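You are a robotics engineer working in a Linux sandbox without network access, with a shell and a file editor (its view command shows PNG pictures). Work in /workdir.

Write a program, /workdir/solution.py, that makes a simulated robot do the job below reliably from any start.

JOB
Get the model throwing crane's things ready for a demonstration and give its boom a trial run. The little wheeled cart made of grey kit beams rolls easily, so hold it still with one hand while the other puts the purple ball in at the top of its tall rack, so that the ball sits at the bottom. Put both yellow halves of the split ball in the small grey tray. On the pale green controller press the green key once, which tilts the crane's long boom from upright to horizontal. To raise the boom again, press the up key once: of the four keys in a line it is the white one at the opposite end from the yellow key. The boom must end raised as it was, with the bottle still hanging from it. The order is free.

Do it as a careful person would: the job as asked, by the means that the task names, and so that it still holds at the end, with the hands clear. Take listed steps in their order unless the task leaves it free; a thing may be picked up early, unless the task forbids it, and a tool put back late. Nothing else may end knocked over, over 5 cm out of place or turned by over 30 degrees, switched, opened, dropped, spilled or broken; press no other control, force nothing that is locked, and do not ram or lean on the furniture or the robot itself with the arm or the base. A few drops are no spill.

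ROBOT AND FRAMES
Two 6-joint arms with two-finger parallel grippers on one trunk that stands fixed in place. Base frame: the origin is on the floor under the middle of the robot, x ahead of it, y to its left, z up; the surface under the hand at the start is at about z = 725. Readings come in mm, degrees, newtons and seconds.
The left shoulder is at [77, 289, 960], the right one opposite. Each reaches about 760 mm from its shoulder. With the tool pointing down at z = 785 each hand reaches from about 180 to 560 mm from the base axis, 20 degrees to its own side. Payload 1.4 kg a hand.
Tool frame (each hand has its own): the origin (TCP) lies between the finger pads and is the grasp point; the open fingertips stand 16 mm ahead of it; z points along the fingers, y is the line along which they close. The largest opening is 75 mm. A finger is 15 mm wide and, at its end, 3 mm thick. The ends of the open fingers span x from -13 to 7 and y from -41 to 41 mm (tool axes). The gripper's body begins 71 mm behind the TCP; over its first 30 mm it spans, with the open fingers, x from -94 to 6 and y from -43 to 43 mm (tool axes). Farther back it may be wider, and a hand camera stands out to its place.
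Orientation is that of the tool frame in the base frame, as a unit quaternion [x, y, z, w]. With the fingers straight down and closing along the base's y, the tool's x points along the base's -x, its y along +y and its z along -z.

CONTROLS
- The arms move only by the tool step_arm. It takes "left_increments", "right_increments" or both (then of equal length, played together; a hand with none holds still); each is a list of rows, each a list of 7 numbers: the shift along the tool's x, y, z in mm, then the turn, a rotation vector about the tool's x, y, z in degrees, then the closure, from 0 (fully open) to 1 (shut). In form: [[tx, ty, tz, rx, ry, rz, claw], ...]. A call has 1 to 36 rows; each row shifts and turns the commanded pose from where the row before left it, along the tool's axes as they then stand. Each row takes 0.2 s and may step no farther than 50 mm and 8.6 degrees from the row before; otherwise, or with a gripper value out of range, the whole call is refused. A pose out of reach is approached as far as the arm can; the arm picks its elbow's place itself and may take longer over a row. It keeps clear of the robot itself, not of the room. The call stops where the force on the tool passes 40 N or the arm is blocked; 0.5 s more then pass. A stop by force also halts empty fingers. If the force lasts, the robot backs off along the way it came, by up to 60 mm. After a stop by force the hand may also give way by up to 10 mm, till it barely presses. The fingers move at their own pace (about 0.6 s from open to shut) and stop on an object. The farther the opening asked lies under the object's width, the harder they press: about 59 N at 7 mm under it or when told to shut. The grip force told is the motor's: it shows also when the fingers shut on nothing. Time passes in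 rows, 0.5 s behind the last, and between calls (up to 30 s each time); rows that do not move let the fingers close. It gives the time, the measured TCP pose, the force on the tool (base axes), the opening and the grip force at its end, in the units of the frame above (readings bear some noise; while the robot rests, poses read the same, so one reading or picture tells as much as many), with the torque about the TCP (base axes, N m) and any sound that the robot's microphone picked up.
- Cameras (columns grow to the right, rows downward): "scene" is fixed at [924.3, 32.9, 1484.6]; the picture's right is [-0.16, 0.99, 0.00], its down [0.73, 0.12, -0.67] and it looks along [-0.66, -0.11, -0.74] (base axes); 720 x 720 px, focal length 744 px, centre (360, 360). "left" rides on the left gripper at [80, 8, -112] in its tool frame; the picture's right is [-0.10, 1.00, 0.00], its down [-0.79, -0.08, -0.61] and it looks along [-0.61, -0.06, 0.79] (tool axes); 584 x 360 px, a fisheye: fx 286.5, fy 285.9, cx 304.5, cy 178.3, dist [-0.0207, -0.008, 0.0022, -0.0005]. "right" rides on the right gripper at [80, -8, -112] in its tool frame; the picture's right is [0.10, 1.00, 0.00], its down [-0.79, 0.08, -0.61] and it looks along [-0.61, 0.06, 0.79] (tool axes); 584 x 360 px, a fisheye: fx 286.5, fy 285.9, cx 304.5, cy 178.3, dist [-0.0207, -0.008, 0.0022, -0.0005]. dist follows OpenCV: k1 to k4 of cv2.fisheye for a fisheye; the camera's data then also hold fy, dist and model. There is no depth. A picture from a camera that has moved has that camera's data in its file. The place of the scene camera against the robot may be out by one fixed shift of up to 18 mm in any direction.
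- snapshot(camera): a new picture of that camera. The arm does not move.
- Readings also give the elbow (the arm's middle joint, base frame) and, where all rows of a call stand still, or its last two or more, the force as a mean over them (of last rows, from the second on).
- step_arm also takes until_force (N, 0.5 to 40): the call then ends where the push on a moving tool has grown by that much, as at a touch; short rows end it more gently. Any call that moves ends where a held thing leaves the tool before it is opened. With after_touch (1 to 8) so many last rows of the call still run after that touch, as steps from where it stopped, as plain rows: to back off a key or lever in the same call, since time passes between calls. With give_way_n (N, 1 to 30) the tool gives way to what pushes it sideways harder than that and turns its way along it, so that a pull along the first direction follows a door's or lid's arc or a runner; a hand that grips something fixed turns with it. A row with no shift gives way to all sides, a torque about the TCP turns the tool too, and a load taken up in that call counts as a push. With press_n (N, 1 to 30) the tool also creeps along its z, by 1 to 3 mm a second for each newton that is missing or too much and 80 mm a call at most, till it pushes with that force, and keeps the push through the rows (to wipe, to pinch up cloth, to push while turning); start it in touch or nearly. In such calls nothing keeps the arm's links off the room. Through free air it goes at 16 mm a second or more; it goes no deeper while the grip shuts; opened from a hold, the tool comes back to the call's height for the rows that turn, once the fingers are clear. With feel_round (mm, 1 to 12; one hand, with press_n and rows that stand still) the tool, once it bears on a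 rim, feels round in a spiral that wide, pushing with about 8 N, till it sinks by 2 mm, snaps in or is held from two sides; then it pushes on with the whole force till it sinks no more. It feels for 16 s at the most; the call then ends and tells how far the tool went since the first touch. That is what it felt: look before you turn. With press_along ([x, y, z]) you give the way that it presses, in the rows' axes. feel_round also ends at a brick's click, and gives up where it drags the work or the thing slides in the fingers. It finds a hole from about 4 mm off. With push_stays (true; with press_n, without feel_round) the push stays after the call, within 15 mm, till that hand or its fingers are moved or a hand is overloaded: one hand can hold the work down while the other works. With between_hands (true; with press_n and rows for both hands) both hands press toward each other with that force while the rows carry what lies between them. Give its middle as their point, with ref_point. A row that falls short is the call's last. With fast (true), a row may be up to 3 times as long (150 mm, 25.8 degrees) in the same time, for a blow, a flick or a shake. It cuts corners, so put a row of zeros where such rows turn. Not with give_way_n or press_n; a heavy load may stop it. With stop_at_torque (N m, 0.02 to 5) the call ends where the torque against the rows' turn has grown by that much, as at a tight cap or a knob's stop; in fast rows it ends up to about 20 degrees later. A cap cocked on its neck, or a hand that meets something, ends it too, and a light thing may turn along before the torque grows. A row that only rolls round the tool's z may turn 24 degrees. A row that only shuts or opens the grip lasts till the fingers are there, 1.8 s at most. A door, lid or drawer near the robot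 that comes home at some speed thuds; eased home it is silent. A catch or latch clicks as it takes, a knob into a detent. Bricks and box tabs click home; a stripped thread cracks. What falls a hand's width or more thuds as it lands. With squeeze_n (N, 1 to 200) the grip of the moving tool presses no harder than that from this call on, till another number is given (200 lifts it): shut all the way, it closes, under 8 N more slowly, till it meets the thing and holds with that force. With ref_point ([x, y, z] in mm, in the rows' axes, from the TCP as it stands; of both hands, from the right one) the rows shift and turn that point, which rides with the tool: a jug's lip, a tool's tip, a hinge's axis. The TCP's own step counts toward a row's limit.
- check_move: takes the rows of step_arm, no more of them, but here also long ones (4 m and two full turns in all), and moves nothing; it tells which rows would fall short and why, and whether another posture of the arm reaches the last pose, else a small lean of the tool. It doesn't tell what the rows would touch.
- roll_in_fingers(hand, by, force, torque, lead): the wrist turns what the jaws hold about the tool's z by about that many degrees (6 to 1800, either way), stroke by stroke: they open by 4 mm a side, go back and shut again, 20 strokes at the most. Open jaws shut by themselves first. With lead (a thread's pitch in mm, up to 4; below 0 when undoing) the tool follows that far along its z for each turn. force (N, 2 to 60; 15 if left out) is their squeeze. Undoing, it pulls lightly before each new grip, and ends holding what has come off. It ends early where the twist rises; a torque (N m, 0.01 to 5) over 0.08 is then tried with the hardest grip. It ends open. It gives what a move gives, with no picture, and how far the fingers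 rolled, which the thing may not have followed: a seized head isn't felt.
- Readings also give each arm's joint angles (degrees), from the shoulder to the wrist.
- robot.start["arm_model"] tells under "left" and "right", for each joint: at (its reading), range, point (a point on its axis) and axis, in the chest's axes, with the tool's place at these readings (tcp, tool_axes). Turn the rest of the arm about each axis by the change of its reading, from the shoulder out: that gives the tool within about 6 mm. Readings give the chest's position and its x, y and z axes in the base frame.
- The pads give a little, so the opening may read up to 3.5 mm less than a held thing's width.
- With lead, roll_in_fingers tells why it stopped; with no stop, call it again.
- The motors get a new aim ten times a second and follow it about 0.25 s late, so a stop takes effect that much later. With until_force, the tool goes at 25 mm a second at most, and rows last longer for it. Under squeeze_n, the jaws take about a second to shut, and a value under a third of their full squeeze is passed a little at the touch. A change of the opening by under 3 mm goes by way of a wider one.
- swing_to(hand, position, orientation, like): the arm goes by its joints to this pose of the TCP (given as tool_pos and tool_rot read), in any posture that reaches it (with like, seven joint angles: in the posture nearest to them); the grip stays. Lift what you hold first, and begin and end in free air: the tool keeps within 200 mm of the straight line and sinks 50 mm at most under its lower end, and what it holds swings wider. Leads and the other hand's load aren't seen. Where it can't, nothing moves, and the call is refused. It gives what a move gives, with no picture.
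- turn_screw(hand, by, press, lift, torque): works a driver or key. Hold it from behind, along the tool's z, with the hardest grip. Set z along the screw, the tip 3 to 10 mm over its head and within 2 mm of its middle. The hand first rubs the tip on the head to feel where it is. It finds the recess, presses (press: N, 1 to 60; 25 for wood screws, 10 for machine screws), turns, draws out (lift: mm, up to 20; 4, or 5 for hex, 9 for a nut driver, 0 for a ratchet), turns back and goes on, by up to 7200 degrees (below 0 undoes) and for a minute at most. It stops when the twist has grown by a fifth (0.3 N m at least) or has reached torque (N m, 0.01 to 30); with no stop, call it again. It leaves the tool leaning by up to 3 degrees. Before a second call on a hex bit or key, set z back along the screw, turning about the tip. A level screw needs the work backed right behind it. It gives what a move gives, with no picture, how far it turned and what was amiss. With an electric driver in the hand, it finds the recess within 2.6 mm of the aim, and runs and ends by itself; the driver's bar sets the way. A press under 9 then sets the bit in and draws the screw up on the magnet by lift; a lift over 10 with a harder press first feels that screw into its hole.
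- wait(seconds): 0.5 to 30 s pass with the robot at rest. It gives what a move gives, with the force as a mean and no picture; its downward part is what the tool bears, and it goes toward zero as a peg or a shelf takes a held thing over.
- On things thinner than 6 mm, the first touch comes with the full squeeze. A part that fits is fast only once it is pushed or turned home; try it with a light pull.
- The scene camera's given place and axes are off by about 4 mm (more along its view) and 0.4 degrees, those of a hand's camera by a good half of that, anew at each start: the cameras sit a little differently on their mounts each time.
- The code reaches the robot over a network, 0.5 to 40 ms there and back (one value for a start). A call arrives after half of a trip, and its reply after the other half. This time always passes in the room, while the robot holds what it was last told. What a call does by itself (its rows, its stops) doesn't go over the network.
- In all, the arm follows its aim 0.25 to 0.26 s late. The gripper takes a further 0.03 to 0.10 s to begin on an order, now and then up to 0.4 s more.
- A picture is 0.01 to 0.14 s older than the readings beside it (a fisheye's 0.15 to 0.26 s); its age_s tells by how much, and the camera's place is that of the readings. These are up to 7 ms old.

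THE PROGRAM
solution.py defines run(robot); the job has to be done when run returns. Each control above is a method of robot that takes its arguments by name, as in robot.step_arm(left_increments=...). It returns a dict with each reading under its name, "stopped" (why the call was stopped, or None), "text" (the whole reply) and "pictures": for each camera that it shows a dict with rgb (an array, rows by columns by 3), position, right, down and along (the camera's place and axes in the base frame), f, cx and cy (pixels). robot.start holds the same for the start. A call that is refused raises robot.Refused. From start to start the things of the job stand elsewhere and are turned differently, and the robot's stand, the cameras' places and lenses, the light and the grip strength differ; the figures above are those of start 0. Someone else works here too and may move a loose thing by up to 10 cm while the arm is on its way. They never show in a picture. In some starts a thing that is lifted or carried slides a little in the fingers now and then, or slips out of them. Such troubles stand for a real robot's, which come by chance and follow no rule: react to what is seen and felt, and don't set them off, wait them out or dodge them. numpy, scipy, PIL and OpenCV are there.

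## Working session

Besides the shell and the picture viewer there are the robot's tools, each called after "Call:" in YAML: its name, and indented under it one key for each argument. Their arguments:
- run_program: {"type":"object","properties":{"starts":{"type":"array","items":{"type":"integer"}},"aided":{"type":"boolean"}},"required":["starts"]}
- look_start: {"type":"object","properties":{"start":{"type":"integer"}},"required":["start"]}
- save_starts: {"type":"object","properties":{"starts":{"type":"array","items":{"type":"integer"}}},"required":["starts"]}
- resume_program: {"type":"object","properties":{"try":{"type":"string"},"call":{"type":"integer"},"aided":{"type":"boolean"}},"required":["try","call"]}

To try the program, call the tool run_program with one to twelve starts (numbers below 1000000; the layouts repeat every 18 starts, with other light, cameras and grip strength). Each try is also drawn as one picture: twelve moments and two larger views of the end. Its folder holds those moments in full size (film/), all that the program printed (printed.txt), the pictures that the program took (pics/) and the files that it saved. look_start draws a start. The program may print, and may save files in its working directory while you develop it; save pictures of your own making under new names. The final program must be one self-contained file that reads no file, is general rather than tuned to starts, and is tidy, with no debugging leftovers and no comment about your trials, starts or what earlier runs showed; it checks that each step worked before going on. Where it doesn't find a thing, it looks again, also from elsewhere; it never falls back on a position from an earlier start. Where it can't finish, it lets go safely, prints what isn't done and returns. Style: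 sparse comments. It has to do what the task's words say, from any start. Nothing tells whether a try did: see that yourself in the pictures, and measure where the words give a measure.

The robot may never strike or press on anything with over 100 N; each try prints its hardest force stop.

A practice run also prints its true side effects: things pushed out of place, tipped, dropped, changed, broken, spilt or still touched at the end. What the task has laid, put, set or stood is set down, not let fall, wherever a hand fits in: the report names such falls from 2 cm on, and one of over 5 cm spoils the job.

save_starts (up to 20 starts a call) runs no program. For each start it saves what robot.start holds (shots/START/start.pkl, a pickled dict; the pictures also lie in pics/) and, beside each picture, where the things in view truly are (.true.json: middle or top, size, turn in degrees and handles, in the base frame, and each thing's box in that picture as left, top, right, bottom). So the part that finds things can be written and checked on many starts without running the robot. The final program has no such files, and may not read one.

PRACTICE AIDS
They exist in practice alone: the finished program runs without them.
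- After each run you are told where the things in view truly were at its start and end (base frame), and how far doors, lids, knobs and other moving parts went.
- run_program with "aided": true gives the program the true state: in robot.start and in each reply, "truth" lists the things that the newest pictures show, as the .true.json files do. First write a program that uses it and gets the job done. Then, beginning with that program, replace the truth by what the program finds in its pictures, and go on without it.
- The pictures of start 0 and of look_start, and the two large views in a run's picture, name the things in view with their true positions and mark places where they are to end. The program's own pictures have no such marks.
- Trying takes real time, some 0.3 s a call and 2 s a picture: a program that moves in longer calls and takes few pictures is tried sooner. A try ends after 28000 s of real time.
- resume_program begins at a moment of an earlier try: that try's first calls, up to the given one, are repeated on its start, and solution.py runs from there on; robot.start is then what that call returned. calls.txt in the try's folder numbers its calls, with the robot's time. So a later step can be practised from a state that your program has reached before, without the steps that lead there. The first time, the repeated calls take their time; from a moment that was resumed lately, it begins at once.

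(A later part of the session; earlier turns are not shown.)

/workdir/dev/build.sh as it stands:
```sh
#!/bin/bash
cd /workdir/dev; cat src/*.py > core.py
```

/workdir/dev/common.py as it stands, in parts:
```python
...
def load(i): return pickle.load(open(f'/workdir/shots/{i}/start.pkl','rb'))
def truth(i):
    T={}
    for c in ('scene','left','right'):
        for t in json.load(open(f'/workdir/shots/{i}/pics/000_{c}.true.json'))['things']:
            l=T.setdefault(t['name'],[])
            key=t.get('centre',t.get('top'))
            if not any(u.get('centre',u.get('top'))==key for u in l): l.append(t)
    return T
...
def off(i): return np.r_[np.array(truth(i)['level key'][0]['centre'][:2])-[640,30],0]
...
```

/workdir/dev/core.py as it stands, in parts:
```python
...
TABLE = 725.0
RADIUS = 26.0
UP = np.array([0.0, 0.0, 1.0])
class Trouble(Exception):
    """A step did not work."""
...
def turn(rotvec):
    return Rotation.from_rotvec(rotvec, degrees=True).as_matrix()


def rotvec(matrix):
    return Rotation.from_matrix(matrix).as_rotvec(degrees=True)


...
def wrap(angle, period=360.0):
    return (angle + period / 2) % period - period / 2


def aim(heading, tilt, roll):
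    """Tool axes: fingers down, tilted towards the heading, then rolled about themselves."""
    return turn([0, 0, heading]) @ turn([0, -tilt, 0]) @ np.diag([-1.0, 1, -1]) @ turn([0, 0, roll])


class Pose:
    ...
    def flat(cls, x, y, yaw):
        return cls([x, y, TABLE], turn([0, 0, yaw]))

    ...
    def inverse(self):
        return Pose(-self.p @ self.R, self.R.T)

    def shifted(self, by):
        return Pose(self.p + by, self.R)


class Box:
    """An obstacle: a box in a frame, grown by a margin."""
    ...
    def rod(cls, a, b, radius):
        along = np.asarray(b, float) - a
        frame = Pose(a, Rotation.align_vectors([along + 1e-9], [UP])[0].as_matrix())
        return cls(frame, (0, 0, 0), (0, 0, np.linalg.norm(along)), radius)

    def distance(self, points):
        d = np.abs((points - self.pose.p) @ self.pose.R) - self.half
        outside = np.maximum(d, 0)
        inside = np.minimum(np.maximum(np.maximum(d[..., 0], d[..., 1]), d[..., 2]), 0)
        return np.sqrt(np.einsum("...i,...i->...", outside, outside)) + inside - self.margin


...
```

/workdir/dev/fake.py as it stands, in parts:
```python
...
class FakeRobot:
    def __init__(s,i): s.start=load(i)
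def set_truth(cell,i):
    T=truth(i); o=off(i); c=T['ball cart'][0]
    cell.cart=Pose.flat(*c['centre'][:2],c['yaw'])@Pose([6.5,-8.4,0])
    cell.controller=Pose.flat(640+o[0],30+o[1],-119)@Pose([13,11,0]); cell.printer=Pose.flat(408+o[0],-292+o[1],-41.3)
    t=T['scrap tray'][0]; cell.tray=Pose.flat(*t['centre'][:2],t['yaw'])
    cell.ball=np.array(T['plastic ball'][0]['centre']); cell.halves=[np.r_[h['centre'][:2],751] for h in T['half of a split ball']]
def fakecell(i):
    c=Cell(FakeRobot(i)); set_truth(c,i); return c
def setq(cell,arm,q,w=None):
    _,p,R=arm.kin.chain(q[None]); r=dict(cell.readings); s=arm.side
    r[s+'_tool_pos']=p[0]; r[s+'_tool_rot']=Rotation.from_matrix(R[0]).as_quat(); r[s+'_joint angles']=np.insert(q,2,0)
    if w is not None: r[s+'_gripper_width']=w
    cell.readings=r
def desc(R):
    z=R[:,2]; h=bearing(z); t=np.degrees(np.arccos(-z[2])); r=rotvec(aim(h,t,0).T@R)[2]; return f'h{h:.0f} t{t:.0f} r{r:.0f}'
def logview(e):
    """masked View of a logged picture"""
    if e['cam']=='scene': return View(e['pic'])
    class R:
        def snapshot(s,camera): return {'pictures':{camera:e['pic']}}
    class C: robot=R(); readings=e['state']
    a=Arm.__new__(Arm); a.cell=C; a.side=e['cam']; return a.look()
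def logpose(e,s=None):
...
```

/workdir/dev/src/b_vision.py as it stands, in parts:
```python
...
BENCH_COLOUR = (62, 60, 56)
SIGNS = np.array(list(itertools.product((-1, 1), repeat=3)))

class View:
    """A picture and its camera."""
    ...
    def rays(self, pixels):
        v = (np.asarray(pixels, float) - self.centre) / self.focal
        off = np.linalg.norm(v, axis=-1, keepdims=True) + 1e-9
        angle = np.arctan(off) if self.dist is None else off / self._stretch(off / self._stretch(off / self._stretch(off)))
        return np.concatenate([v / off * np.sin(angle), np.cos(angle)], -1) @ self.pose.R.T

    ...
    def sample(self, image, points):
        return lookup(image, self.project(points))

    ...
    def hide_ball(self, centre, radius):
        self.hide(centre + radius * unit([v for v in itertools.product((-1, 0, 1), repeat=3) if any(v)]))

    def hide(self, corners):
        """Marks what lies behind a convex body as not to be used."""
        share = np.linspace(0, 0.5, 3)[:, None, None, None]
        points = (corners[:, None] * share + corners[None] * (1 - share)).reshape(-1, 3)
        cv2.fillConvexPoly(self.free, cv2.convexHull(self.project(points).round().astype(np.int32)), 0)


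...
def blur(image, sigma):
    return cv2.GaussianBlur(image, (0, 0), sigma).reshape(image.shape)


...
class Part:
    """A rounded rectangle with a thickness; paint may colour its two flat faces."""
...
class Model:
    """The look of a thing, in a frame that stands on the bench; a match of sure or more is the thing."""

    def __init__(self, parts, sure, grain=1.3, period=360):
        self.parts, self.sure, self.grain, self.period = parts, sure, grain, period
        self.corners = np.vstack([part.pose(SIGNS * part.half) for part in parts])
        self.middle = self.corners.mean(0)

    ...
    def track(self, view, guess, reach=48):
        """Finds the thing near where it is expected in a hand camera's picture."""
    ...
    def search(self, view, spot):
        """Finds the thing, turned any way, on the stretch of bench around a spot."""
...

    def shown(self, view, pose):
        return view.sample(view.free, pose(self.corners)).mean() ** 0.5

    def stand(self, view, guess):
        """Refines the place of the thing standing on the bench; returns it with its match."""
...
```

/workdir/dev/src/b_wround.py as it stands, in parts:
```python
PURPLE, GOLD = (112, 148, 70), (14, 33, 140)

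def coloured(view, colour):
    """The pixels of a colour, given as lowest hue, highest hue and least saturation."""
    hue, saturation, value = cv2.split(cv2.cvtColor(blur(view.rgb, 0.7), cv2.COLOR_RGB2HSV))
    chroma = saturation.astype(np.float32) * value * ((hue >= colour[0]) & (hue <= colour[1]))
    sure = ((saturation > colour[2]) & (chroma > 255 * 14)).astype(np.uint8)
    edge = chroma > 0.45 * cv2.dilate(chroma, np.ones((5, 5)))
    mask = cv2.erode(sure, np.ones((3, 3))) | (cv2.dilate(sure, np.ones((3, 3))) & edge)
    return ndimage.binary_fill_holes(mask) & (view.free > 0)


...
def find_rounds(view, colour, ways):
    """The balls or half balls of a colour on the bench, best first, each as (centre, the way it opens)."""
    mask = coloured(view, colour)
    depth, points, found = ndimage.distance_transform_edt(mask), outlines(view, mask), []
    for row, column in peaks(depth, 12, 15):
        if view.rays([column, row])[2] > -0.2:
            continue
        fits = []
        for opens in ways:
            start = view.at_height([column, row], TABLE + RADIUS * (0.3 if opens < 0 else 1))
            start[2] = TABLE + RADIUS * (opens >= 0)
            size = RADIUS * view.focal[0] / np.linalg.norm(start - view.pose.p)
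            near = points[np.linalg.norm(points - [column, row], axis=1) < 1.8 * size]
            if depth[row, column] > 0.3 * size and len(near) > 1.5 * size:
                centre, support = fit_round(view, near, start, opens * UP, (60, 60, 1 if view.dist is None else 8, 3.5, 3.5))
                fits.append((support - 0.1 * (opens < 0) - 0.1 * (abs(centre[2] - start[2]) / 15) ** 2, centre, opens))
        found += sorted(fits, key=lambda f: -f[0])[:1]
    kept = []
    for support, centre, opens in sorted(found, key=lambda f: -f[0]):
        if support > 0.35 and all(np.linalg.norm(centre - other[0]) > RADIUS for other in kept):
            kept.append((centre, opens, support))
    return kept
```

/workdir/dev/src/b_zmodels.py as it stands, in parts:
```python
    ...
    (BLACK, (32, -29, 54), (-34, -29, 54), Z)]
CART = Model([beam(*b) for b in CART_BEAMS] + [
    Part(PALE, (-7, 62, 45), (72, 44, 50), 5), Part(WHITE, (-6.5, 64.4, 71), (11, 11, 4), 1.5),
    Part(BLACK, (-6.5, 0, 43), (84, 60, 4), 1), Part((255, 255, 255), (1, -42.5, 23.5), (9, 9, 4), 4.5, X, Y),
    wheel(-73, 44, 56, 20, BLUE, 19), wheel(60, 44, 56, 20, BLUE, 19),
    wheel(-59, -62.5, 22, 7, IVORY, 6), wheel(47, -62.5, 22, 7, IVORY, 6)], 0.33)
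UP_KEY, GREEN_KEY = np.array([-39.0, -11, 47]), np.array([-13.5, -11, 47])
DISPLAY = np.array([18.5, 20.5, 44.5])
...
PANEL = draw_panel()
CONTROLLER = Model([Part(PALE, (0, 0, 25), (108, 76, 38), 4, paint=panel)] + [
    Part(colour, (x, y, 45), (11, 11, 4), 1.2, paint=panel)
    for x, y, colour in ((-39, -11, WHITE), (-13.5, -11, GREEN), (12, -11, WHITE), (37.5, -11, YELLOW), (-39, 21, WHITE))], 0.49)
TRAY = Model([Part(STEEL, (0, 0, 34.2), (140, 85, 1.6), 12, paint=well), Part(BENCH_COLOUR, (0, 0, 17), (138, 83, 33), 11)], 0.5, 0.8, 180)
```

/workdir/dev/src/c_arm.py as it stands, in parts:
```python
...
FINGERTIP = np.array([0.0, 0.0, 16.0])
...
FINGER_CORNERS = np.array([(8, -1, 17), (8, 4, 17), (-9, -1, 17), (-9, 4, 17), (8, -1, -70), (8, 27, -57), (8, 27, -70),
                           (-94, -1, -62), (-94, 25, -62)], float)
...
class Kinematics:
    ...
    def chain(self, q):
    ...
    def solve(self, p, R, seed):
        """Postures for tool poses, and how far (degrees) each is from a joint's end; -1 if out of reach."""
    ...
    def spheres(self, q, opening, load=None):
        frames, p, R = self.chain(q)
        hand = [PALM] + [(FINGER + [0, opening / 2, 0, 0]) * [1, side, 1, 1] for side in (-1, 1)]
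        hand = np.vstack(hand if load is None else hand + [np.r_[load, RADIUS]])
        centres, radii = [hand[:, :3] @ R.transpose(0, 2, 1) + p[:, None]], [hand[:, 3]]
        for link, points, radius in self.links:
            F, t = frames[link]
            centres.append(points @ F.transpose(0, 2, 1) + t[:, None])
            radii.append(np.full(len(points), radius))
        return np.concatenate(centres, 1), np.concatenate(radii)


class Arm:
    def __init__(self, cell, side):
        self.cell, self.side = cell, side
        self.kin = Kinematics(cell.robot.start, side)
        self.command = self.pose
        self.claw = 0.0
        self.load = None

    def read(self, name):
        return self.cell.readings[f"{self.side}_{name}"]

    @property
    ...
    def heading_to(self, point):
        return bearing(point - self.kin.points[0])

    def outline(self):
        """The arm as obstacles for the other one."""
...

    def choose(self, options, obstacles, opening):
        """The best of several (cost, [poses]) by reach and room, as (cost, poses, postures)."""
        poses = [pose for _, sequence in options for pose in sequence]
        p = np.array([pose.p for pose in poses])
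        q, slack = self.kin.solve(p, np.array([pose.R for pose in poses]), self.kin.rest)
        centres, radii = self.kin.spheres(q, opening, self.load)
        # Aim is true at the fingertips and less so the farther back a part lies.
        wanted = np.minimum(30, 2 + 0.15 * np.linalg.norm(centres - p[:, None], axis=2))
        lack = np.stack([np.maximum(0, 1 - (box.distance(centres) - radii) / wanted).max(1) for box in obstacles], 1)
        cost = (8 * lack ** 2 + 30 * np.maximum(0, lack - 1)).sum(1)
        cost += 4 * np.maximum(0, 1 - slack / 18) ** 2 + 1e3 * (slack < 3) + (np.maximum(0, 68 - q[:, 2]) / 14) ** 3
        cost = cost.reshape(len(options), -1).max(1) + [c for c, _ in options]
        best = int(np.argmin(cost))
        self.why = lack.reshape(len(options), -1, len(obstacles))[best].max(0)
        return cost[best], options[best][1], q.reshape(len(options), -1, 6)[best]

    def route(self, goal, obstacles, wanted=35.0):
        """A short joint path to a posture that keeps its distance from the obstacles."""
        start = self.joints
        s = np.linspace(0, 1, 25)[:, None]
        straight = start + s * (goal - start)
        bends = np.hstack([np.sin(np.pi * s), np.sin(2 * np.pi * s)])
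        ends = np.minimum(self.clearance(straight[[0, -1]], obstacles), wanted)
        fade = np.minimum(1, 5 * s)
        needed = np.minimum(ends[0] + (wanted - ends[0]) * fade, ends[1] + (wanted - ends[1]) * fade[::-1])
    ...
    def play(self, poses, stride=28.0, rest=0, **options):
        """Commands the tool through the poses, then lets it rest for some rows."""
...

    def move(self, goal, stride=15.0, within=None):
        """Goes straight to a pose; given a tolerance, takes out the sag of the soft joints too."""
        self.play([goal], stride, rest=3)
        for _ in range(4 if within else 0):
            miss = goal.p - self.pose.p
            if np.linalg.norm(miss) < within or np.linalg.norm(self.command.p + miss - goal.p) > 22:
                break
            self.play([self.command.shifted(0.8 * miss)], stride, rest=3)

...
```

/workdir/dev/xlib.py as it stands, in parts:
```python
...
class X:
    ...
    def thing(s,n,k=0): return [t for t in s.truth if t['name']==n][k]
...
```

```bash
cd /workdir/dev; python - <<'E'
s=open('src/b_vision.py').read()
s=s.replace('''    def shown(self''','''    def locate(self, view, last=None):
        """The thing's place: where it last was, else the best match within reach; None if it isn't seen."""
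        best = (None, 0.0) if last is None else self.stand(view, last)
        for spot in sorted(SPOTS, key=lambda s: np.linalg.norm(s - (SPOTS.mean(0) if last is None else last.p[:2]))):
            if best[1] > self.sure + 0.04:
                break
            best = max(best, self.search(view, spot), key=lambda f: f[1])
        return best[0] if best[1] > self.sure else None

    def shown(self''')
s=s.replace("SIGNS = np","SPOTS = np.array(list(itertools.product((330, 480, 630), (-300, -150, 0, 150, 300))))\nSIGNS = np")
s=s.replace('''    def __init__(self, parts, sure, grain=1.3, period=360):
        self.parts, self.sure,''','''    def __init__(self, name, parts, sure, grain=1.3, period=360):
        self.name, self.parts, self.sure,''').replace("self.period = parts, sure,","self.period = name, parts, sure,")
open('src/b_vision.py','w').write(s)
s=open('src/b_zmodels.py').read()
for n in('CART','CONTROLLER','TRAY'): s=s.replace(n+' = Model([',f'{n} = Model("{n.lower()}", [')
s=s.replace("paint=well), Part(BENCH","paint=well),\n                      Part(BENCH")
s+='''

def draw_word(word, left, right):
    """A word as the display shows it, two pixels to the millimetre."""
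    image = np.zeros((120, 500), np.uint8)
    cv2.putText(image, word, (20, 100), cv2.FONT_HERSHEY_SIMPLEX, 3, 255, 12)
    x, y, width, height = cv2.boundingRect(image)
    letters = cv2.resize(image[y:y + height, x:x + width], (2 * (right - left), 22), interpolation=cv2.INTER_AREA)
    return blur(-np.pad(letters, 2).astype(np.float32), 1.3)


WORDS = {"UP": draw_word("UP", -21, -1), "LEVEL": draw_word("LEVEL", -21, 21)}


def read_display(view, controller):
    """The word on the controller's display, or None."""
    spots = controller(DISPLAY + np.stack(np.meshgrid(np.arange(-26, 26, 0.5), np.arange(9, -9, -0.5), [0]), -1)[:, :, 0])
    if view.sample(view.free, spots).mean() < 0.9:
        return None
    text = blur(view.sample(view.rgb, spots).astype(np.float32).mean(2), 0.8)
    scores = {word: cv2.matchTemplate(text[:, :stamp.shape[1] + 16], stamp, cv2.TM_CCOEFF_NORMED).max()
              for word, stamp in WORDS.items()}
    word = max(scores, key=scores.get)
    return word if scores[word] > 0.6 else None
'''
open('src/b_zmodels.py','w').write(s)

s=open('src/b_wround.py').read()
s=s.replace('''def coloured(''','''class Round:
    """The ball (opens 0) or a half of the split one that opens up (1) or down (-1)."""

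    def __init__(self, centre, opens, support):
        self.centre, self.opens, self.support = centre, opens, support
        self.name, self.colour = ("half", GOLD) if opens else ("ball", PURPLE)
        self.in_tool = np.array([2.0, 0, 16] if opens < 0 else [-6.0, 0, 1])


def coloured(''')
s=s.replace('best first, each as (centre, the way it opens)."""','best first."""')
s=s.replace("np.linalg.norm(centre - other[0])","np.linalg.norm(centre - other.centre)").replace("kept.append((centre, opens, support))","kept.append(Round(centre, opens, support))")
open('src/b_wround.py','w').write(s)

s=open('src/c_arm.py').read()
a=s.index('class Arm:')
s=s[:a]+'''class Plan:
    """A stand-off pose with its posture, and the goal that is approached from there."""

    def __init__(self, cost, above, goal, posture):
        self.cost, self.above, self.goal, self.posture = cost, above, goal, posture


'''+s[a:]
s=s.replace("hand + [np.r_[load, RADIUS]]","hand + [np.r_[load.in_tool, RADIUS]]")
s=s.replace('''        self.load = None

''','''        self.load = None
        self.way_out = None
        self.bias = np.zeros(2)

''')
a=s.index('    def choose'); b=s.index('    def route')
s=s[:a]+'''    def choose(self, options, obstacles, opening, touched=()):
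        """The best of several (cost, stand-off, goal) by reach and room; only the goal may be close to what is touched."""
        poses = [pose for option in options for pose in option[1:]]
        p = np.array([pose.p for pose in poses])
        q, slack = self.kin.solve(p, np.array([pose.R for pose in poses]), self.kin.rest)
        centres, radii = self.kin.spheres(q, opening, self.load)
        # At the goal the aim is true at the fingertips, and less so the farther back a part lies.
        wanted = np.minimum(30, 2 + 0.15 * np.linalg.norm(centres - p[:, None], axis=2))
        wanted[::2] = 40
        lack = np.stack([np.maximum(0, 1 - (box.distance(centres) - radii) / wanted).max(1)
                         for box in [*touched, *obstacles]], 1)
        lack[1::2, :len(touched)] = 0
        cost = (8 * lack ** 2 + 30 * np.maximum(0, lack - 1)).sum(1)
        cost += 4 * np.maximum(0, 1 - slack / 18) ** 2 + 1e3 * (slack < 3) + (np.maximum(0, 68 - q[:, 2]) / 14) ** 3
        cost = cost.reshape(-1, 2).max(1) + [option[0] for option in options]
        best = int(np.argmin(cost))
        self.why = (lack[2 * best:2 * best + 2], [*touched, *obstacles], q[2 * best:2 * best + 2])  # DEV
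        return Plan(cost[best], *options[best][1:], q[2 * best])

'''+s[b:]
s=s.replace("wanted=35.0","wanted=50.0")
a=s.index('    def move(')
s=s[:a]+'''    def move(self, goal, within=None):
        """Goes straight to a pose; given a tolerance, takes out the lag of the soft joints too."""
        lag = np.clip(self.command.p - self.pose.p, -8, 8) if within else 0
        self.play([goal.shifted(lag)], stride=15, rest=3)
        for _ in range(4 if within else 0):
            miss = goal.p - self.pose.p
            if np.linalg.norm(miss) < within or np.linalg.norm(self.command.p + miss - goal.p) > 22:
                break
            self.play([self.command.shifted(0.8 * miss)], stride=15, rest=3)

    def travel(self, posture):
        self.back_out()
        if np.abs(posture - self.joints).max() < 3:
            return
        path = self.route(posture, self.cell.obstacles(self))
        _, p, R = self.kin.chain(path)
        pace = np.maximum(np.linalg.norm(np.diff(p, axis=0), axis=1) / 26,
                          np.linalg.norm(rotvec(R[:-1].transpose(0, 2, 1) @ R[1:]), axis=1) / 6.5)
        pace = np.r_[0, np.cumsum(pace + 1e-6)]
        n = int(np.ceil(pace[-1])) + 2
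        marks = np.r_[0.4, np.arange(1, n - 1), n - 1.4, n - 1] / (n - 1) * pace[-1]
        _, p, R = self.kin.chain(np.stack([np.interp(marks, pace, joint) for joint in path.T], 1))
        self.play([Pose(a, b) for a, b in zip(p, R)], stride=40, rest=3)

    def arrive(self, plan, target):
        """Goes to the stand-off and makes sure that the target is still where the plan has it."""
        if plan.cost > 40:
            raise Trouble(f"the {self.side} hand cannot get at the {target.name}")
        self.travel(plan.posture)
        for _ in range(3):
            offset = target.sight(self.look())
            if np.linalg.norm(offset[:2] - self.bias) > 28:
                self.bias = np.clip(offset[:2], -25, 25)
                raise Trouble(f"the {target.name} is not where it was")
            self.bias = offset[:2]
            if np.linalg.norm(plan.above.p + offset - self.pose.p) < 16:
                break
            self.move(plan.above.shifted(offset), within=6)

    def close_in(self, plan, target, stages, within=2.0):
        """Nears the goal in stages, each a share of the stand-off, and aims anew between them."""
        for i, stage in enumerate(stages):
            before = target.offset
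            if i and np.linalg.norm(target.sight(self.look()) - before) > 18:
                raise Trouble(f"the {target.name} has shifted")
            self.way_out = plan.above.shifted(target.offset)
            self.move(plan.goal.shifted(target.offset + stage * (plan.above.p - plan.goal.p)), within)

    def back_out(self):
        pose, self.way_out = self.way_out, None
        if pose is not None:
            self.move(pose)

    def park(self):
        sign = 1 if self.side == "left" else -1
        options = []
        for x, y, heading in itertools.product((200, 230, 260), (170, 200, 230), (-20, 0, 20)):
            pose = Pose([x, sign * y, 1015], aim(heading, 0, 0))
            options.append(((abs(x - 230) + abs(y - 230) + abs(heading)) / 200, pose, pose))
        self.travel(self.choose(options, self.cell.obstacles(self, but=["arm"]), 75).posture)

    def grip(self, opening, squeeze=None):
        self.claw = float(np.clip(1 - opening / 75, 0, 1))
        self.play([], rest=3, **({} if squeeze is None else {"squeeze_n": squeeze}))

    def let_go(self, opening):
        self.grip(opening)
        self.load = None

    def look(self):
        """A picture from the hand's camera, without the hand itself and what it holds."""
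        view = View(self.cell.robot.snapshot(camera=self.side)["pictures"][self.side])
        for side in (-1, 1):
            view.hide(self.pose((FINGER_CORNERS + [0, self.opening / 2, 0]) * [1, side, 1]))
        view.hide(self.pose(list(itertools.product((5, -94), (-48, 48), (-68, -110)))))
        if self.load:
            view.hide_ball(self.pose(self.load.in_tool), RADIUS + 6)
        return view


class RoundTarget:
    """The ball or a half as a hand's camera sees it; offset is how far that is from where it was planned for."""

    def __init__(self, thing):
        self.thing, self.name, self.offset = thing, thing.name, np.zeros(3)

    def sight(self, view):
        offsets = [seen.centre - self.thing.centre for seen in find_rounds(view, self.thing.colour, [self.thing.opens])]
        if not offsets:
            raise Trouble(f"the hand does not see the {self.name}")
        self.offset = min(offsets, key=lambda offset: np.linalg.norm(offset - self.offset))
        return self.offset


class ModelTarget:
    """The same for a point on the cart, the tray or the controller."""

    def __init__(self, model, pose, point):
        self.model, self.name, self.point, self.offset = model, model.name, point, np.zeros(3)
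        self.planned = self.pose = pose

    def sight(self, view):
        if self.model is TRAY:
            view.free[ndimage.binary_dilation(coloured(view, GOLD), iterations=3)] = 0
        pose, match = self.model.track(view, self.pose)
        if match < 0.65 * self.model.sure or abs(wrap(pose.yaw - self.planned.yaw)) > 12:
            raise Trouble(f"the hand does not see the {self.name} where it was")
        self.pose, self.offset = pose, pose(self.point) - self.planned(self.point)
        print("     sight", self.name, round(match, 2), self.offset, rotvec(pose.R @ self.planned.R.T))  # DEV
        return self.offset
'''
s=s.replace('''key=lambda offset: np.linalg.norm(offset - self.offset))
''','''key=lambda offset: np.linalg.norm(offset - self.offset))
        print("     sight", self.name, self.offset)  # DEV
''')
open('src/c_arm.py','w').write(s)
E
cat > src/d_cell.py <<'E'


# ---------------------------------------------------------------- the bench

WORLD = Pose([0, 0, 0])
BENCH = Box(WORLD, (-900, -900, 0), (1500, 900, TABLE))
STAND = [Box(WORLD, (-150, -420, 0), (150, 420, 885)), Box.rod((0, 0, 885), (0, 0, 1400), 45)]
BODIES = {
    CART: [((-59, -40, 0), (49, 44, 163)), ((-22, 26, 160), (18, 35, 178)), ((32, -28, 160), (48, 3, 213)),
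           ((-43, 40, 0), (31, 87, 74)), ((-84, 16, 0), (72, 72, 57)), ((-65, -75, 0), (52, -38, 32)),
           ((40, 15, 55), (62, 82, 97))],
    CONTROLLER: [((-56, -45, 0), (56, 45, 47))],
    TRAY: [((-70, -43, 0), (70, -40, 35)), ((-70, 40, 0), (70, 43, 35)),
           ((-70, -43, 0), (-67, 43, 35)), ((67, -43, 0), (70, 43, 35))]}
SEAT = np.array([0.0, -6.0, 71.0])


def fixtures(controller):
    """What stands around the controller: the crane with its cable and the room that its boom sweeps, and the printer."""
    crane = controller @ Pose([-251, -232, 0], turn([0, 0, 74]))
    cable = controller([(-72, -32, 13), (-121, -132, 80), (-157, -200, 143), (-188, -239, 167)])
    printer = controller @ Pose([381, -58, 0], turn([0, 0, 77.7]))
    return ([Box(crane, (-260, -62, -200), (420, 62, 260), 8), Box(crane, (-260, -30, 0), (800, 30, 750), 15),
             Box(crane, (-40, -100, 0), (100, 0, 20)), Box(printer, (0, -450, 0), (450, 0, 410), 8)]
            + [Box.rod(a, b, 10) for a, b in zip(cable, cable[1:])])


def in_tray(tray, centre):
    return (np.abs(tray.inverse()(centre) - [0, 0, 15]) < [58, 32, 35]).all()


def in_rack(view, cart):
    """Whether the picture shows the ball at the bottom of the rack."""
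    rows, columns = np.nonzero(coloured(view, PURPLE))
    towards = cart(SEAT) - view.pose.p
    gap = np.linalg.norm(np.cross(view.rays(np.c_[columns, rows]), towards), axis=1)
    disc = np.pi * (RADIUS * view.focal[0] / np.linalg.norm(towards)) ** 2
    return (gap < RADIUS + 8).sum() > max(0.08 * disc, 0.85 * (gap < 2.5 * RADIUS).sum())


class Cell:
    """The robot and what it knows of the bench."""

    def __init__(self, robot):
        self.robot, self.readings = robot, robot.start
        self.arms = self.left, self.right = Arm(self, "left"), Arm(self, "right")
        self.places, self.fixtures = {}, []
        self.ball, self.racked = None, False
        self.halves, self.stowed = [], []
        self.pressed = set()

    def step(self, **arguments):
        self.readings = self.robot.step_arm(**arguments)
        return self.readings["stopped"]

    def wait(self, seconds):
        self.readings = self.robot.wait(seconds=seconds)

    def carrier(self, name):
        return next((arm for arm in self.arms if arm.load and arm.load.name == name), None)

    def boxes(self, thing):
        if isinstance(thing, Model):
            return [Box(self.places[thing], low, high) for low, high in BODIES[thing]]
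        if thing.opens > 0:
            return [Box.rod(thing.centre - 12 * UP + [x, y, 0], thing.centre - 12 * UP - [x, y, 0], 12)
                    for x, y in ((14, 0), (10, 10), (0, 14), (-10, 10))]
        return [Box.rod(thing.centre, thing.centre, RADIUS)]

    def obstacles(self, arm, but=()):
        stowed = [Round(self.places[TRAY](at), 1, 1) for at in self.stowed]
        things = [thing for thing in [*self.places, self.ball, *self.halves, *stowed] if thing and thing not in but]
        boxes = STAND + self.fixtures + [box for thing in things for box in self.boxes(thing)]
        if len(self.places) < len(BODIES):
            boxes.append(Box(WORLD, (200, -500, 0), (900, 500, TABLE + 215)))
        if "arm" not in but:
            boxes += (self.right if arm is self.left else self.left).outline()
        return boxes + [BENCH] * (BENCH not in but)

    def scene(self):
        view = View(self.robot.snapshot(camera="scene")["pictures"]["scene"])
        for arm in self.arms:
            if arm.load:
                view.hide_ball(arm.pose(arm.load.in_tool), RADIUS + 35)
        return view

    def views(self):
        """Pictures of the bench, for as long as more are wanted."""
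        yield self.scene()
        for arm in self.arms:
            arm.park()
        yield self.scene()
        for x, y, heading in ((230, 200, -10), (300, 60, -35), (300, 60, 35)):
            for arm, sign in ((self.left, 1), (self.right, -1)):
                pose = Pose([x, sign * y, 1030], aim(sign * heading, 5, 0))
                plan = arm.choose([(0, pose, pose)], self.obstacles(arm), 75)
                if plan.cost < 5 and not arm.load:
                    arm.grip(75)
                    arm.travel(plan.posture)
                    view = arm.look()
                    arm.park()
                    yield view

    def survey(self, *wanted):
        """Looks the bench over till the wanted things are seen, and notes where all that is seen stands."""
        missing = {*wanted, *(model.name for model in BODIES if model not in self.places)}
        missing -= {"ball"} if self.carrier("ball") else set()
        for view in self.views():
            for model in BODIES:
                if model.name in missing or view.dist is None:
                    place = model.locate(view, self.places.get(model))
                    if place:
                        self.places[model] = place
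                        missing.discard(model.name)
            if CONTROLLER in self.places and not self.fixtures:
                self.fixtures = fixtures(self.places[CONTROLLER])
            if ("ball" in missing or view.dist is None) and self.note_ball(view):
                missing.discard("ball")
            if ("halves" in missing or view.dist is None) and self.note_halves(view):
                missing.discard("halves")
            print("   survey", missing, {m.name: (p.p[:2], round(p.yaw)) for m, p in self.places.items()}, self.ball and self.ball.centre, self.racked, [(h.centre, h.opens) for h in self.halves], self.stowed)  # DEV
            if not missing:
                return
        raise Trouble("cannot find the " + " and the ".join(sorted(missing)))

    def note_ball(self, view):
        ball = next(iter(find_rounds(view, PURPLE, [0])), None)
        if (ball is None or ball.support < 0.8) and CART in self.places and in_rack(view, self.places[CART]):
            self.ball, self.racked = None, True
            return True
        if ball and (ball.support >= 0.8 or not self.racked):
            self.ball, self.racked = ball, False
        return self.racked or ball is not None

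    def note_halves(self, view):
        if TRAY not in self.places:
            return False
        tray, free = self.places[TRAY], 2 - bool(self.carrier("half"))
        seen = find_rounds(view, GOLD, [1, -1])[:free]
        inside = [tray.inverse()(half.centre) for half in seen if in_tray(tray, half.centre)]
        self.halves = [half for half in seen if not in_tray(tray, half.centre)]
        if len(inside) > len(self.stowed) or len(seen) == free:
            self.stowed = inside
        return len(self.halves) + len(self.stowed) >= free
E
cat > src/e_opts.py <<'E'


# ---------------------------------------------------------------- ways to reach things

POST, POST_IN_TOOL = np.array([-54.5, -30.5, 78.0]), np.array([-3.0, 0.0, 4.0])
MOUTH = np.array([0.0, 0.0, 197.0])


def option(cost, R, point, in_tool, back):
    """Puts a point of the tool on a point of the room, coming from a stand-off."""
    goal = Pose(point - R @ in_tool, R)
    return cost, goal.shifted(back), goal


def plan_pick(cell, arm, thing):
    options, ahead = [], arm.heading_to(thing.centre)
    if thing.opens:
        ways = itertools.product(range(-120, 121, 8), range(-10, 51, 5), [0])
    else:
        ways = itertools.product(range(-90, 41, 13), range(0, 46, 9), range(-120, 121, 15))
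    for heading, tilt, roll in ways:
        R = aim(ahead + heading, tilt, roll)
        if abs(R[2, 1]) < 0.2:
            cost = abs(tilt - 8) * (0.08 if thing.opens < 0 else 0.02) + 3 * abs(R[2, 1])
            options.append(option(cost, R, thing.centre, thing.in_tool, 50 * UP - 40 * R[:, 2]))
    return arm.choose(options, cell.obstacles(arm, but=[thing, BENCH]), 72, cell.boxes(thing) + [BENCH])


def plan_stow(cell, arm, half, picked):
    """Where in the tray the half goes, with the hand tilted much as it was when it picked it."""
    options, tray, was = [], cell.places[TRAY], np.degrees(np.arcsin(-picked.R[2, 0]))
    for x, heading, tilt in itertools.product((-31, 31), range(-120, 121, 8), range(-10, 46, 5)):
        slot = np.array([x, 0, 6.0 if half.opens < 0 else 31.0])
        crowding = sum(max(0, 56 - np.linalg.norm((slot - at)[:2])) for at in cell.stowed)
        cost = 0.02 * abs(tilt - 5) + (max(0, abs(tilt - was) - 12) / 15) ** 2 + 0.3 * crowding
        options.append(option(cost, aim(arm.heading_to(tray.p) + heading, tilt, 0), tray(slot), half.in_tool, 80 * UP))
    return arm.choose(options, cell.obstacles(arm, but=[half, BENCH]), 60, [BENCH], loaded=False)


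def plan_hold(cell, arm):
    options, cart = [], cell.places[CART]
    for skew, tilt in itertools.product(range(0, 61, 5), range(50, 76, 5)):
        R = aim(cart.yaw + skew, tilt, 0)
        options.append(option(0.03 * skew + 0.05 * abs(tilt - 65), R, cart(POST), POST_IN_TOOL, -80 * R[:, 2]))
    return arm.choose(options, cell.obstacles(arm, but=[CART]), 36, cell.boxes(CART))


def plan_drop(cell, arm):
    options, mouth = [], cell.places[CART](MOUTH)
    for heading, tilt, roll in itertools.product(range(-60, 61, 15), range(0, 41, 8), range(-90, 91, 15)):
        R = aim(arm.heading_to(mouth) + heading, tilt, roll)
        if abs(R[2, 1]) < 0.3 and (tilt or not heading):
            options.append(option(0.02 * tilt + 2 * abs(R[2, 1]), R, mouth, arm.load.in_tool, 65 * UP))
    return arm.choose(options, cell.obstacles(arm), 62)


def plan_press(cell, arm, key):
    """The shut fingers lean so that the camera beside them sees the keys and the display."""
    options, controller = [], cell.places[CONTROLLER]
    for heading, tilt in itertools.product(range(-25, 26, 5), range(25, 66, 3)):
        R = aim(arm.heading_to(controller(key)) + heading, tilt, 90)
        options.append(option(0.03 * tilt, R, controller(key), FINGERTIP, 65 * UP - 20 * R[:, 2]))
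    return arm.choose(options, cell.obstacles(arm, but=[CONTROLLER]), 0, cell.boxes(CONTROLLER))
E
python - <<'E'
s=open('/workdir/dev/src/c_arm.py').read()
s=s.replace("def choose(self, options, obstacles, opening, touched=()):","def choose(self, options, obstacles, opening, touched=(), loaded=True):")
s=s.replace("centres, radii = self.kin.spheres(q, opening, self.load)","centres, radii = self.kin.spheres(q, opening, self.load if loaded else None)")
open('/workdir/dev/src/c_arm.py','w').write(s)
s=open('/workdir/dev/fake.py').read()
a=s.index('def set_truth'); b=s.index('def fakecell')
s=s[:a]+'''def set_truth(cell,i):
    T=truth(i); o=off(i); c=T['ball cart'][0]; t=T['scrap tray'][0]
    cell.cart=Pose.flat(*c['centre'][:2],c['yaw'])@Pose([6.5,-8.4,0])
    cell.controller=Pose.flat(640+o[0],30+o[1],-118.5)@Pose([13.5,11,0]); cell.printer=Pose.flat(408+o[0],-292+o[1],-41.3)
    cell.tray=Pose.flat(*t['centre'][:2],t['yaw'])
    cell.places={CART:cell.cart,CONTROLLER:cell.controller,TRAY:cell.tray}; cell.fixtures=fixtures(cell.controller)
    cell.ball=Round(np.array(T['plastic ball'][0]['centre']),0,1); cell.halves=[Round(np.r_[h['centre'][:2],751],1,1) for h in T['half of a split ball']]
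'''+s[b:]
s=s.replace("a.side=e['cam'];","a.side=e['cam']; a.load=load;").replace("def logview(e):","def logview(e,load=None):")
open('/workdir/dev/fake.py','w').write(s)
E
./build.sh; cat > t1.py <<'E'
from fake import *
import sys
def why(arm,P):
    lack,obs,q=arm.why; k=np.unravel_index(np.argmax(lack),lack.shape)
    return f'{desc(P.goal.R)} e{q[:,2].min():.0f} c{P.cost:.1f}'+(f' [{"AG"[k[0]]}{obs[k[1]].pose.p.astype(int)} {lack[k]:.1f}]' if lack[k]>.35 else '')
if __name__=='__main__':
  for i in map(int,sys.argv[1:]):
    c=fakecell(i); L,R=c.left,c.right; o=[]
    if i==0: p=c.controller.inverse()@c.printer; print(p.p,p.yaw)
    for b,park in((R,(230,-230,1015)),(L,(230,230,1015))):
        q,_=b.kin.solve(np.array([park],float),aim(0,0,0)[None],b.joints); setq(c,b,q[0])
    for h in list(c.halves):
        for a in (L,R):
            if a is R and h.centre[1]>60: continue
            P=plan_pick(c,a,h); s=why(a,P)
            if P.cost<100: Q=plan_stow(c,a,h,P.goal); s+=' > '+why(a,Q)
            o.append('h'+a.side[0]+' '+s)
        c.halves.remove(h); c.stowed.append(c.tray.inverse()(Q.goal(h.in_tool)))
    o+=['\n   G '+why(L,plan_press(c,L,GREEN_KEY)),'U '+why(L,plan_press(c,L,UP_KEY)),'b '+why(R,plan_pick(c,R,c.ball))]
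    H=plan_hold(c,L); o.append('H '+why(L,H)); setq(c,L,L.why[2][1],10); R.load=c.ball; c.ball=None; o.append('D '+why(R,plan_drop(c,R)))
    print(i,' | '.join(o),flush=True)
E
export OMP_NUM_THREADS=1; (timeout 550 python t1.py 0 1 2 3 4 5 6 7 8 > o1.txt &  timeout 550 python t1.py 9 10 11 12 13 14 15 16 17 > o2.txt; wait); cat o1.txt o2.txt
```

```text
[380.2 -61.2   0. ] 77.2
0 hl h55 t25 r0 e67 c0.4 > h-95 t15 r0 e88 c1.4 | hl h-37 t25 r-0 e64 c0.4 > h1 t10 r-0 e79 c1.9 [G[479 126 742] 0.4] | hr h55 t20 r-0 e70 c0.2 > h86 t30 r-0 e53 c5.9 [G[460  48 742] 0.8] | 
   G h-20 t40 r90 e66 c1.2 | U h-13 t43 r90 e67 c1.3 | b h-69 t36 r0 e83 c0.6 | H h-87 t65 r-0 e137 c0.0 | D h47 t8 r-0 e94 c0.4
1 hl h47 t35 r0 e69 c0.8 > h-30 t15 r0 e55 c1.8 | hl h-30 t35 r0 e43 c31.1 [A[ 417 -143  806] 1.3] > h74 t15 r0 e64 c2.1 [G[444  38 742] 0.4] | hr h-17 t15 r0 e40 c9.4 [G[ 477 -158  762] 0.7] > h64 t25 r0 e49 c4.8 [G[458 116 742] 0.5] | 
   G h-21 t55 r90 e65 c1.7 | U h-9 t61 r90 e61 c2.0 | b h-64 t36 r15 e66 c1.1 | H h-105 t55 r0 e89 c0.5 | D h23 t16 r-15 e81 c0.7
2 hl h39 t30 r-0 e75 c0.5 > h-96 t15 r0 e68 c1.5 | hl h-86 t40 r0 e41 c32.9 [G[ 458 -153  753] 1.2] > h8 t15 r-0 e66 c2.4 [G[437  71 742] 0.4] | hr h66 t15 r0 e45 c7.5 [A[ 417 -143  806] 0.6] > h8 t25 r0 e44 c5.6 [G[437  71 742] 0.7] | 
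   G h-21 t55 r90 e65 c1.7 | U h-9 t61 r90 e61 c2.0 | b h32 t9 r-75 e57 c1.4 | H h-105 t55 r0 e89 c0.5 | D h23 t16 r-15 e81 c0.7
3 hl h26 t30 r-0 e105 c0.4 > h-125 t15 r0 e76 c1.5 | hl h-81 t40 r-0 e61 c0.8 > h-125 t15 r0 e90 c3.0 [G[397 112 742] 0.4] | hr h50 t15 r0 e70 c0.2 > h53 t15 r0 e60 c3.0 [G[ 341 -118  806] 0.4] | 
   G h-20 t40 r90 e66 c1.2 | U h-13 t43 r90 e67 c1.3 | b h-84 t36 r0 e64 c0.8 | H h-123 t55 r0 e76 c0.8 | D h3 t8 r0 e87 c0.5
4 hl h43 t35 r0 e92 c1.0 > h-3 t15 r0 e71 c1.6 | hl h-101 t40 r0 e50 c4.5 [G[489 123 742] 0.5] > h-3 t15 r0 e94 c3.0 [G[410 139 742] 0.4] | hr h63 t15 r0 e56 c4.9 [G[ 382 -107  806] 0.7] > h92 t30 r0 e49 c7.2 [G[432  62 742] 0.7] | 
   G h-20 t40 r90 e66 c1.2 | U h-13 t43 r90 e67 c1.3 | b h-73 t45 r15 e71 c1.9 | H h-105 t55 r0 e104 c0.5 | D h30 t8 r0 e74 c0.7
5 hl h40 t40 r0 e85 c0.9 > h-95 t15 r0 e88 c2.1 | hl h-45 t20 r0 e68 c0.2 > h1 t10 r0 e79 c1.9 [G[479 126 742] 0.4] | hr h2 t15 r0 e62 c0.2 > h86 t30 r0 e53 c5.9 [G[460  48 742] 0.8] | 
   G h-20 t40 r90 e66 c1.2 | U h-13 t43 r90 e67 c1.3 | b h-83 t27 r-0 e62 c0.7 | H h-123 t55 r0 e68 c0.7 | D h-1 t8 r-15 e83 c0.7
6 hl h56 t35 r0 e82 c0.7 > h-99 t15 r-0 e101 c1.6 | hl h-103 t35 r0 e57 c2.7 [G[382 -37 806] 0.5] > h-3 t15 r0 e97 c2.3 [G[485 215 742] 0.4] | hr h61 t20 r0 e47 c16.3 [G[382 -37 806] 0.9] > h44 t40 r0 e47 c16.3 [G[461 139 742] 1.0] | 
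   G h-14 t34 r90 e68 c1.0 | U h-7 t34 r90 e62 c1.1 | b h7 t9 r-75 e62 c2.5 [A[ 433 -541  930] 0.5] | H h-105 t55 r0 e107 c0.5 | D h24 t16 r-15 e72 c0.7
7 hl h50 t35 r0 e70 c2.9 [G[527 178 836] 0.4] > h-59 t15 r0 e84 c1.9 | hl h-68 t35 r0 e61 c0.7 > h-59 t15 r0 e104 c2.5 | hr h-24 t10 r0 e68 c0.0 > h118 t10 r0 e56 c1.4 | 
   G h-19 t37 r90 e66 c1.1 | U h-7 t40 r90 e62 c1.3 | b h-73 t27 r0 e76 c0.4 | H h-122 t55 r0 e79 c0.5 | D h11 t8 r0 e95 c0.4
8 hl h40 t30 r0 e90 c0.4 > h-101 t15 r0 e73 c1.9 [G[478  35 742] 0.4] | hl h-101 t45 r0 e57 c1.3 > h-21 t15 r0 e99 c3.9 [G[406  70 742] 0.4] | hr h71 t15 r-0 e56 c6.4 [G[ 423 -117  753] 0.8] > h78 t25 r0 e51 c4.6 [G[406  70 742] 0.5] | 
   G h-20 t40 r90 e66 c1.2 | U h-13 t43 r90 e67 c1.3 | b h-83 t27 r0 e62 c1.3 | H h-105 t55 r0 e104 c0.5 | D h30 t8 r-0 e74 c0.7
9 hl h38 t15 r0 e80 c0.1 > h-5 t10 r0 e67 c1.4 | hl h-45 t25 r0 e64 c0.4 > h-85 t10 r-0 e90 c2.1 | hr h79 t20 r-0 e62 c0.3 > h93 t25 r0 e50 c4.1 [G[412  56 742] 0.6] | 
   G h-20 t40 r90 e67 c1.2 | U h-8 t43 r90 e63 c1.3 | b h-81 t27 r0 e75 c0.9 | H h-85 t65 r0 e136 c0.0 | D h47 t8 r-0 e84 c0.5
10 hl h39 t25 r0 e85 c0.3 > h-84 t10 r0 e70 c1.6 [G[490  50 742] 0.4] | hl h-63 t35 r0 e67 c0.8 > h-4 t15 r0 e100 c2.5 | hr h76 t15 r0 e56 c1.4 > h94 t25 r0 e47 c4.6 [G[412  65 742] 0.6] | 
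   G h-20 t40 r90 e66 c1.2 | U h-13 t43 r90 e67 c1.3 | b h-75 t45 r15 e72 c2.0 | H h-114 t55 r0 e79 c0.5 | D h24 t8 r-0 e79 c0.7
11 hl h30 t20 r0 e76 c0.3 > h-96 t10 r0 e63 c1.4 | hl h-86 t40 r0 e40 c33.1 [G[ 458 -153  753] 1.2] > h8 t15 r0 e65 c2.4 [G[437  71 742] 0.4] | hr h66 t15 r0 e45 c7.4 [A[ 417 -143  806] 0.6] > h8 t25 r0 e44 c5.5 [G[437  71 742] 0.7] | 
   G h-21 t55 r90 e64 c1.7 | U h-9 t61 r90 e61 c2.0 | b h-65 t45 r-0 e58 c1.1 | H h-105 t55 r0 e89 c0.5 | D h23 t16 r-15 e81 c0.7
12 hl h42 t30 r0 e98 c0.6 > h-92 t15 r0 e81 c1.6 | hl h-55 t20 r0 e70 c0.2 > h84 t10 r0 e96 c1.5 [G[409 213 742] 0.4] | hr h77 t30 r-0 e63 c1.5 [A[348 -51 806] 0.4] > h74 t35 r0 e43 c10.1 [G[416 133 742] 0.7] | 
   G h-14 t34 r90 e69 c1.0 | U h-7 t34 r90 e63 c1.1 | b h-69 t27 r0 e63 c1.0 | H h-116 t55 r0 e93 c0.8 | D h-4 t16 r-15 e79 c0.7
13 hl h35 t35 r0 e102 c0.8 > h27 t15 r0 e75 c2.0 [G[502  72 742] 0.4] | hl h-37 t25 r0 e64 c0.4 > h-53 t10 r0 e94 c2.2 [G[448 130 742] 0.4] | hr h7 t20 r-0 e70 c0.2 > h22 t20 r0 e56 c4.2 [G[371 109 742] 0.5] | 
   G h-20 t40 r90 e66 c1.2 | U h-13 t43 r90 e67 c1.3 | b h-82 t27 r-15 e52 c3.8 [G[ 444 -206  762] 0.6] | H h-114 t55 r-0 e64 c1.1 | D h-8 t16 r-15 e86 c0.7
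14 hl h49 t30 r-0 e75 c0.4 > h-92 t15 r0 e80 c1.8 [G[444   0 742] 0.4] | hl h-98 t45 r0 e70 c0.8 > h-12 t15 r-0 e103 c3.8 [G[368  24 742] 0.4] | hr h69 t5 r-0 e61 c0.5 > h94 t15 r0 e63 c1.7 [G[368  24 742] 0.4] | 
   G h-19 t37 r90 e66 c1.1 | U h-7 t40 r90 e62 c1.3 | b h-76 t36 r0 e75 c0.6 | H h-105 t55 r0 e109 c0.5 | D h28 t8 r0 e89 c0.5
15 hl h34 t30 r0 e87 c0.4 > h-78 t15 r0 e78 c2.5 [G[472  26 742] 0.4] | hl h-51 t35 r0 e60 c0.7 > h-78 t20 r-0 e57 c2.7 [G[472  26 742] 0.5] | hr h-16 t10 r0 e62 c0.1 > h-2 t15 r-0 e64 c1.4 | 
   G h-20 t52 r90 e64 c1.6 | U h-13 t52 r90 e60 c1.8 | b h-90 t18 r0 e69 c0.3 | H h-118 t55 r0 e73 c0.5 | D h16 t8 r-0 e94 c0.4
16 hl h42 t40 r0 e90 c1.2 > h-95 t15 r0 e88 c2.1 | hl h-101 t40 r0 e50 c4.4 [G[460  48 742] 0.4] > h1 t15 r0 e86 c2.7 [G[479 126 742] 0.4] | hr h63 t15 r-0 e56 c4.9 [G[ 382 -107  806] 0.7] > h46 t25 r0 e53 c6.0 [G[401 107 742] 0.6] | 
   G h-20 t40 r90 e66 c1.2 | U h-13 t43 r90 e67 c1.3 | b h-77 t45 r0 e65 c2.6 [G[ 433 -611  930] 0.5] | H h-105 t55 r0 e104 c0.5 | D h30 t8 r-0 e74 c0.7
17 hl h41 t30 r0 e92 c0.4 > h-95 t15 r0 e88 c1.4 | hl h-101 t40 r0 e50 c4.4 [G[460  48 742] 0.4] > h1 t15 r0 e87 c2.7 [G[479 126 742] 0.4] | hr h63 t15 r0 e56 c4.9 [G[ 382 -107  806] 0.7] > h46 t25 r0 e53 c6.0 [G[401 107 742] 0.6] | 
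   G h-20 t40 r90 e66 c1.2 | U h-13 t43 r90 e67 c1.3 | b h-57 t36 r15 e66 c1.0 | H h-105 t55 r0 e104 c0.5 | D h30 t8 r-0 e74 c0.7
```

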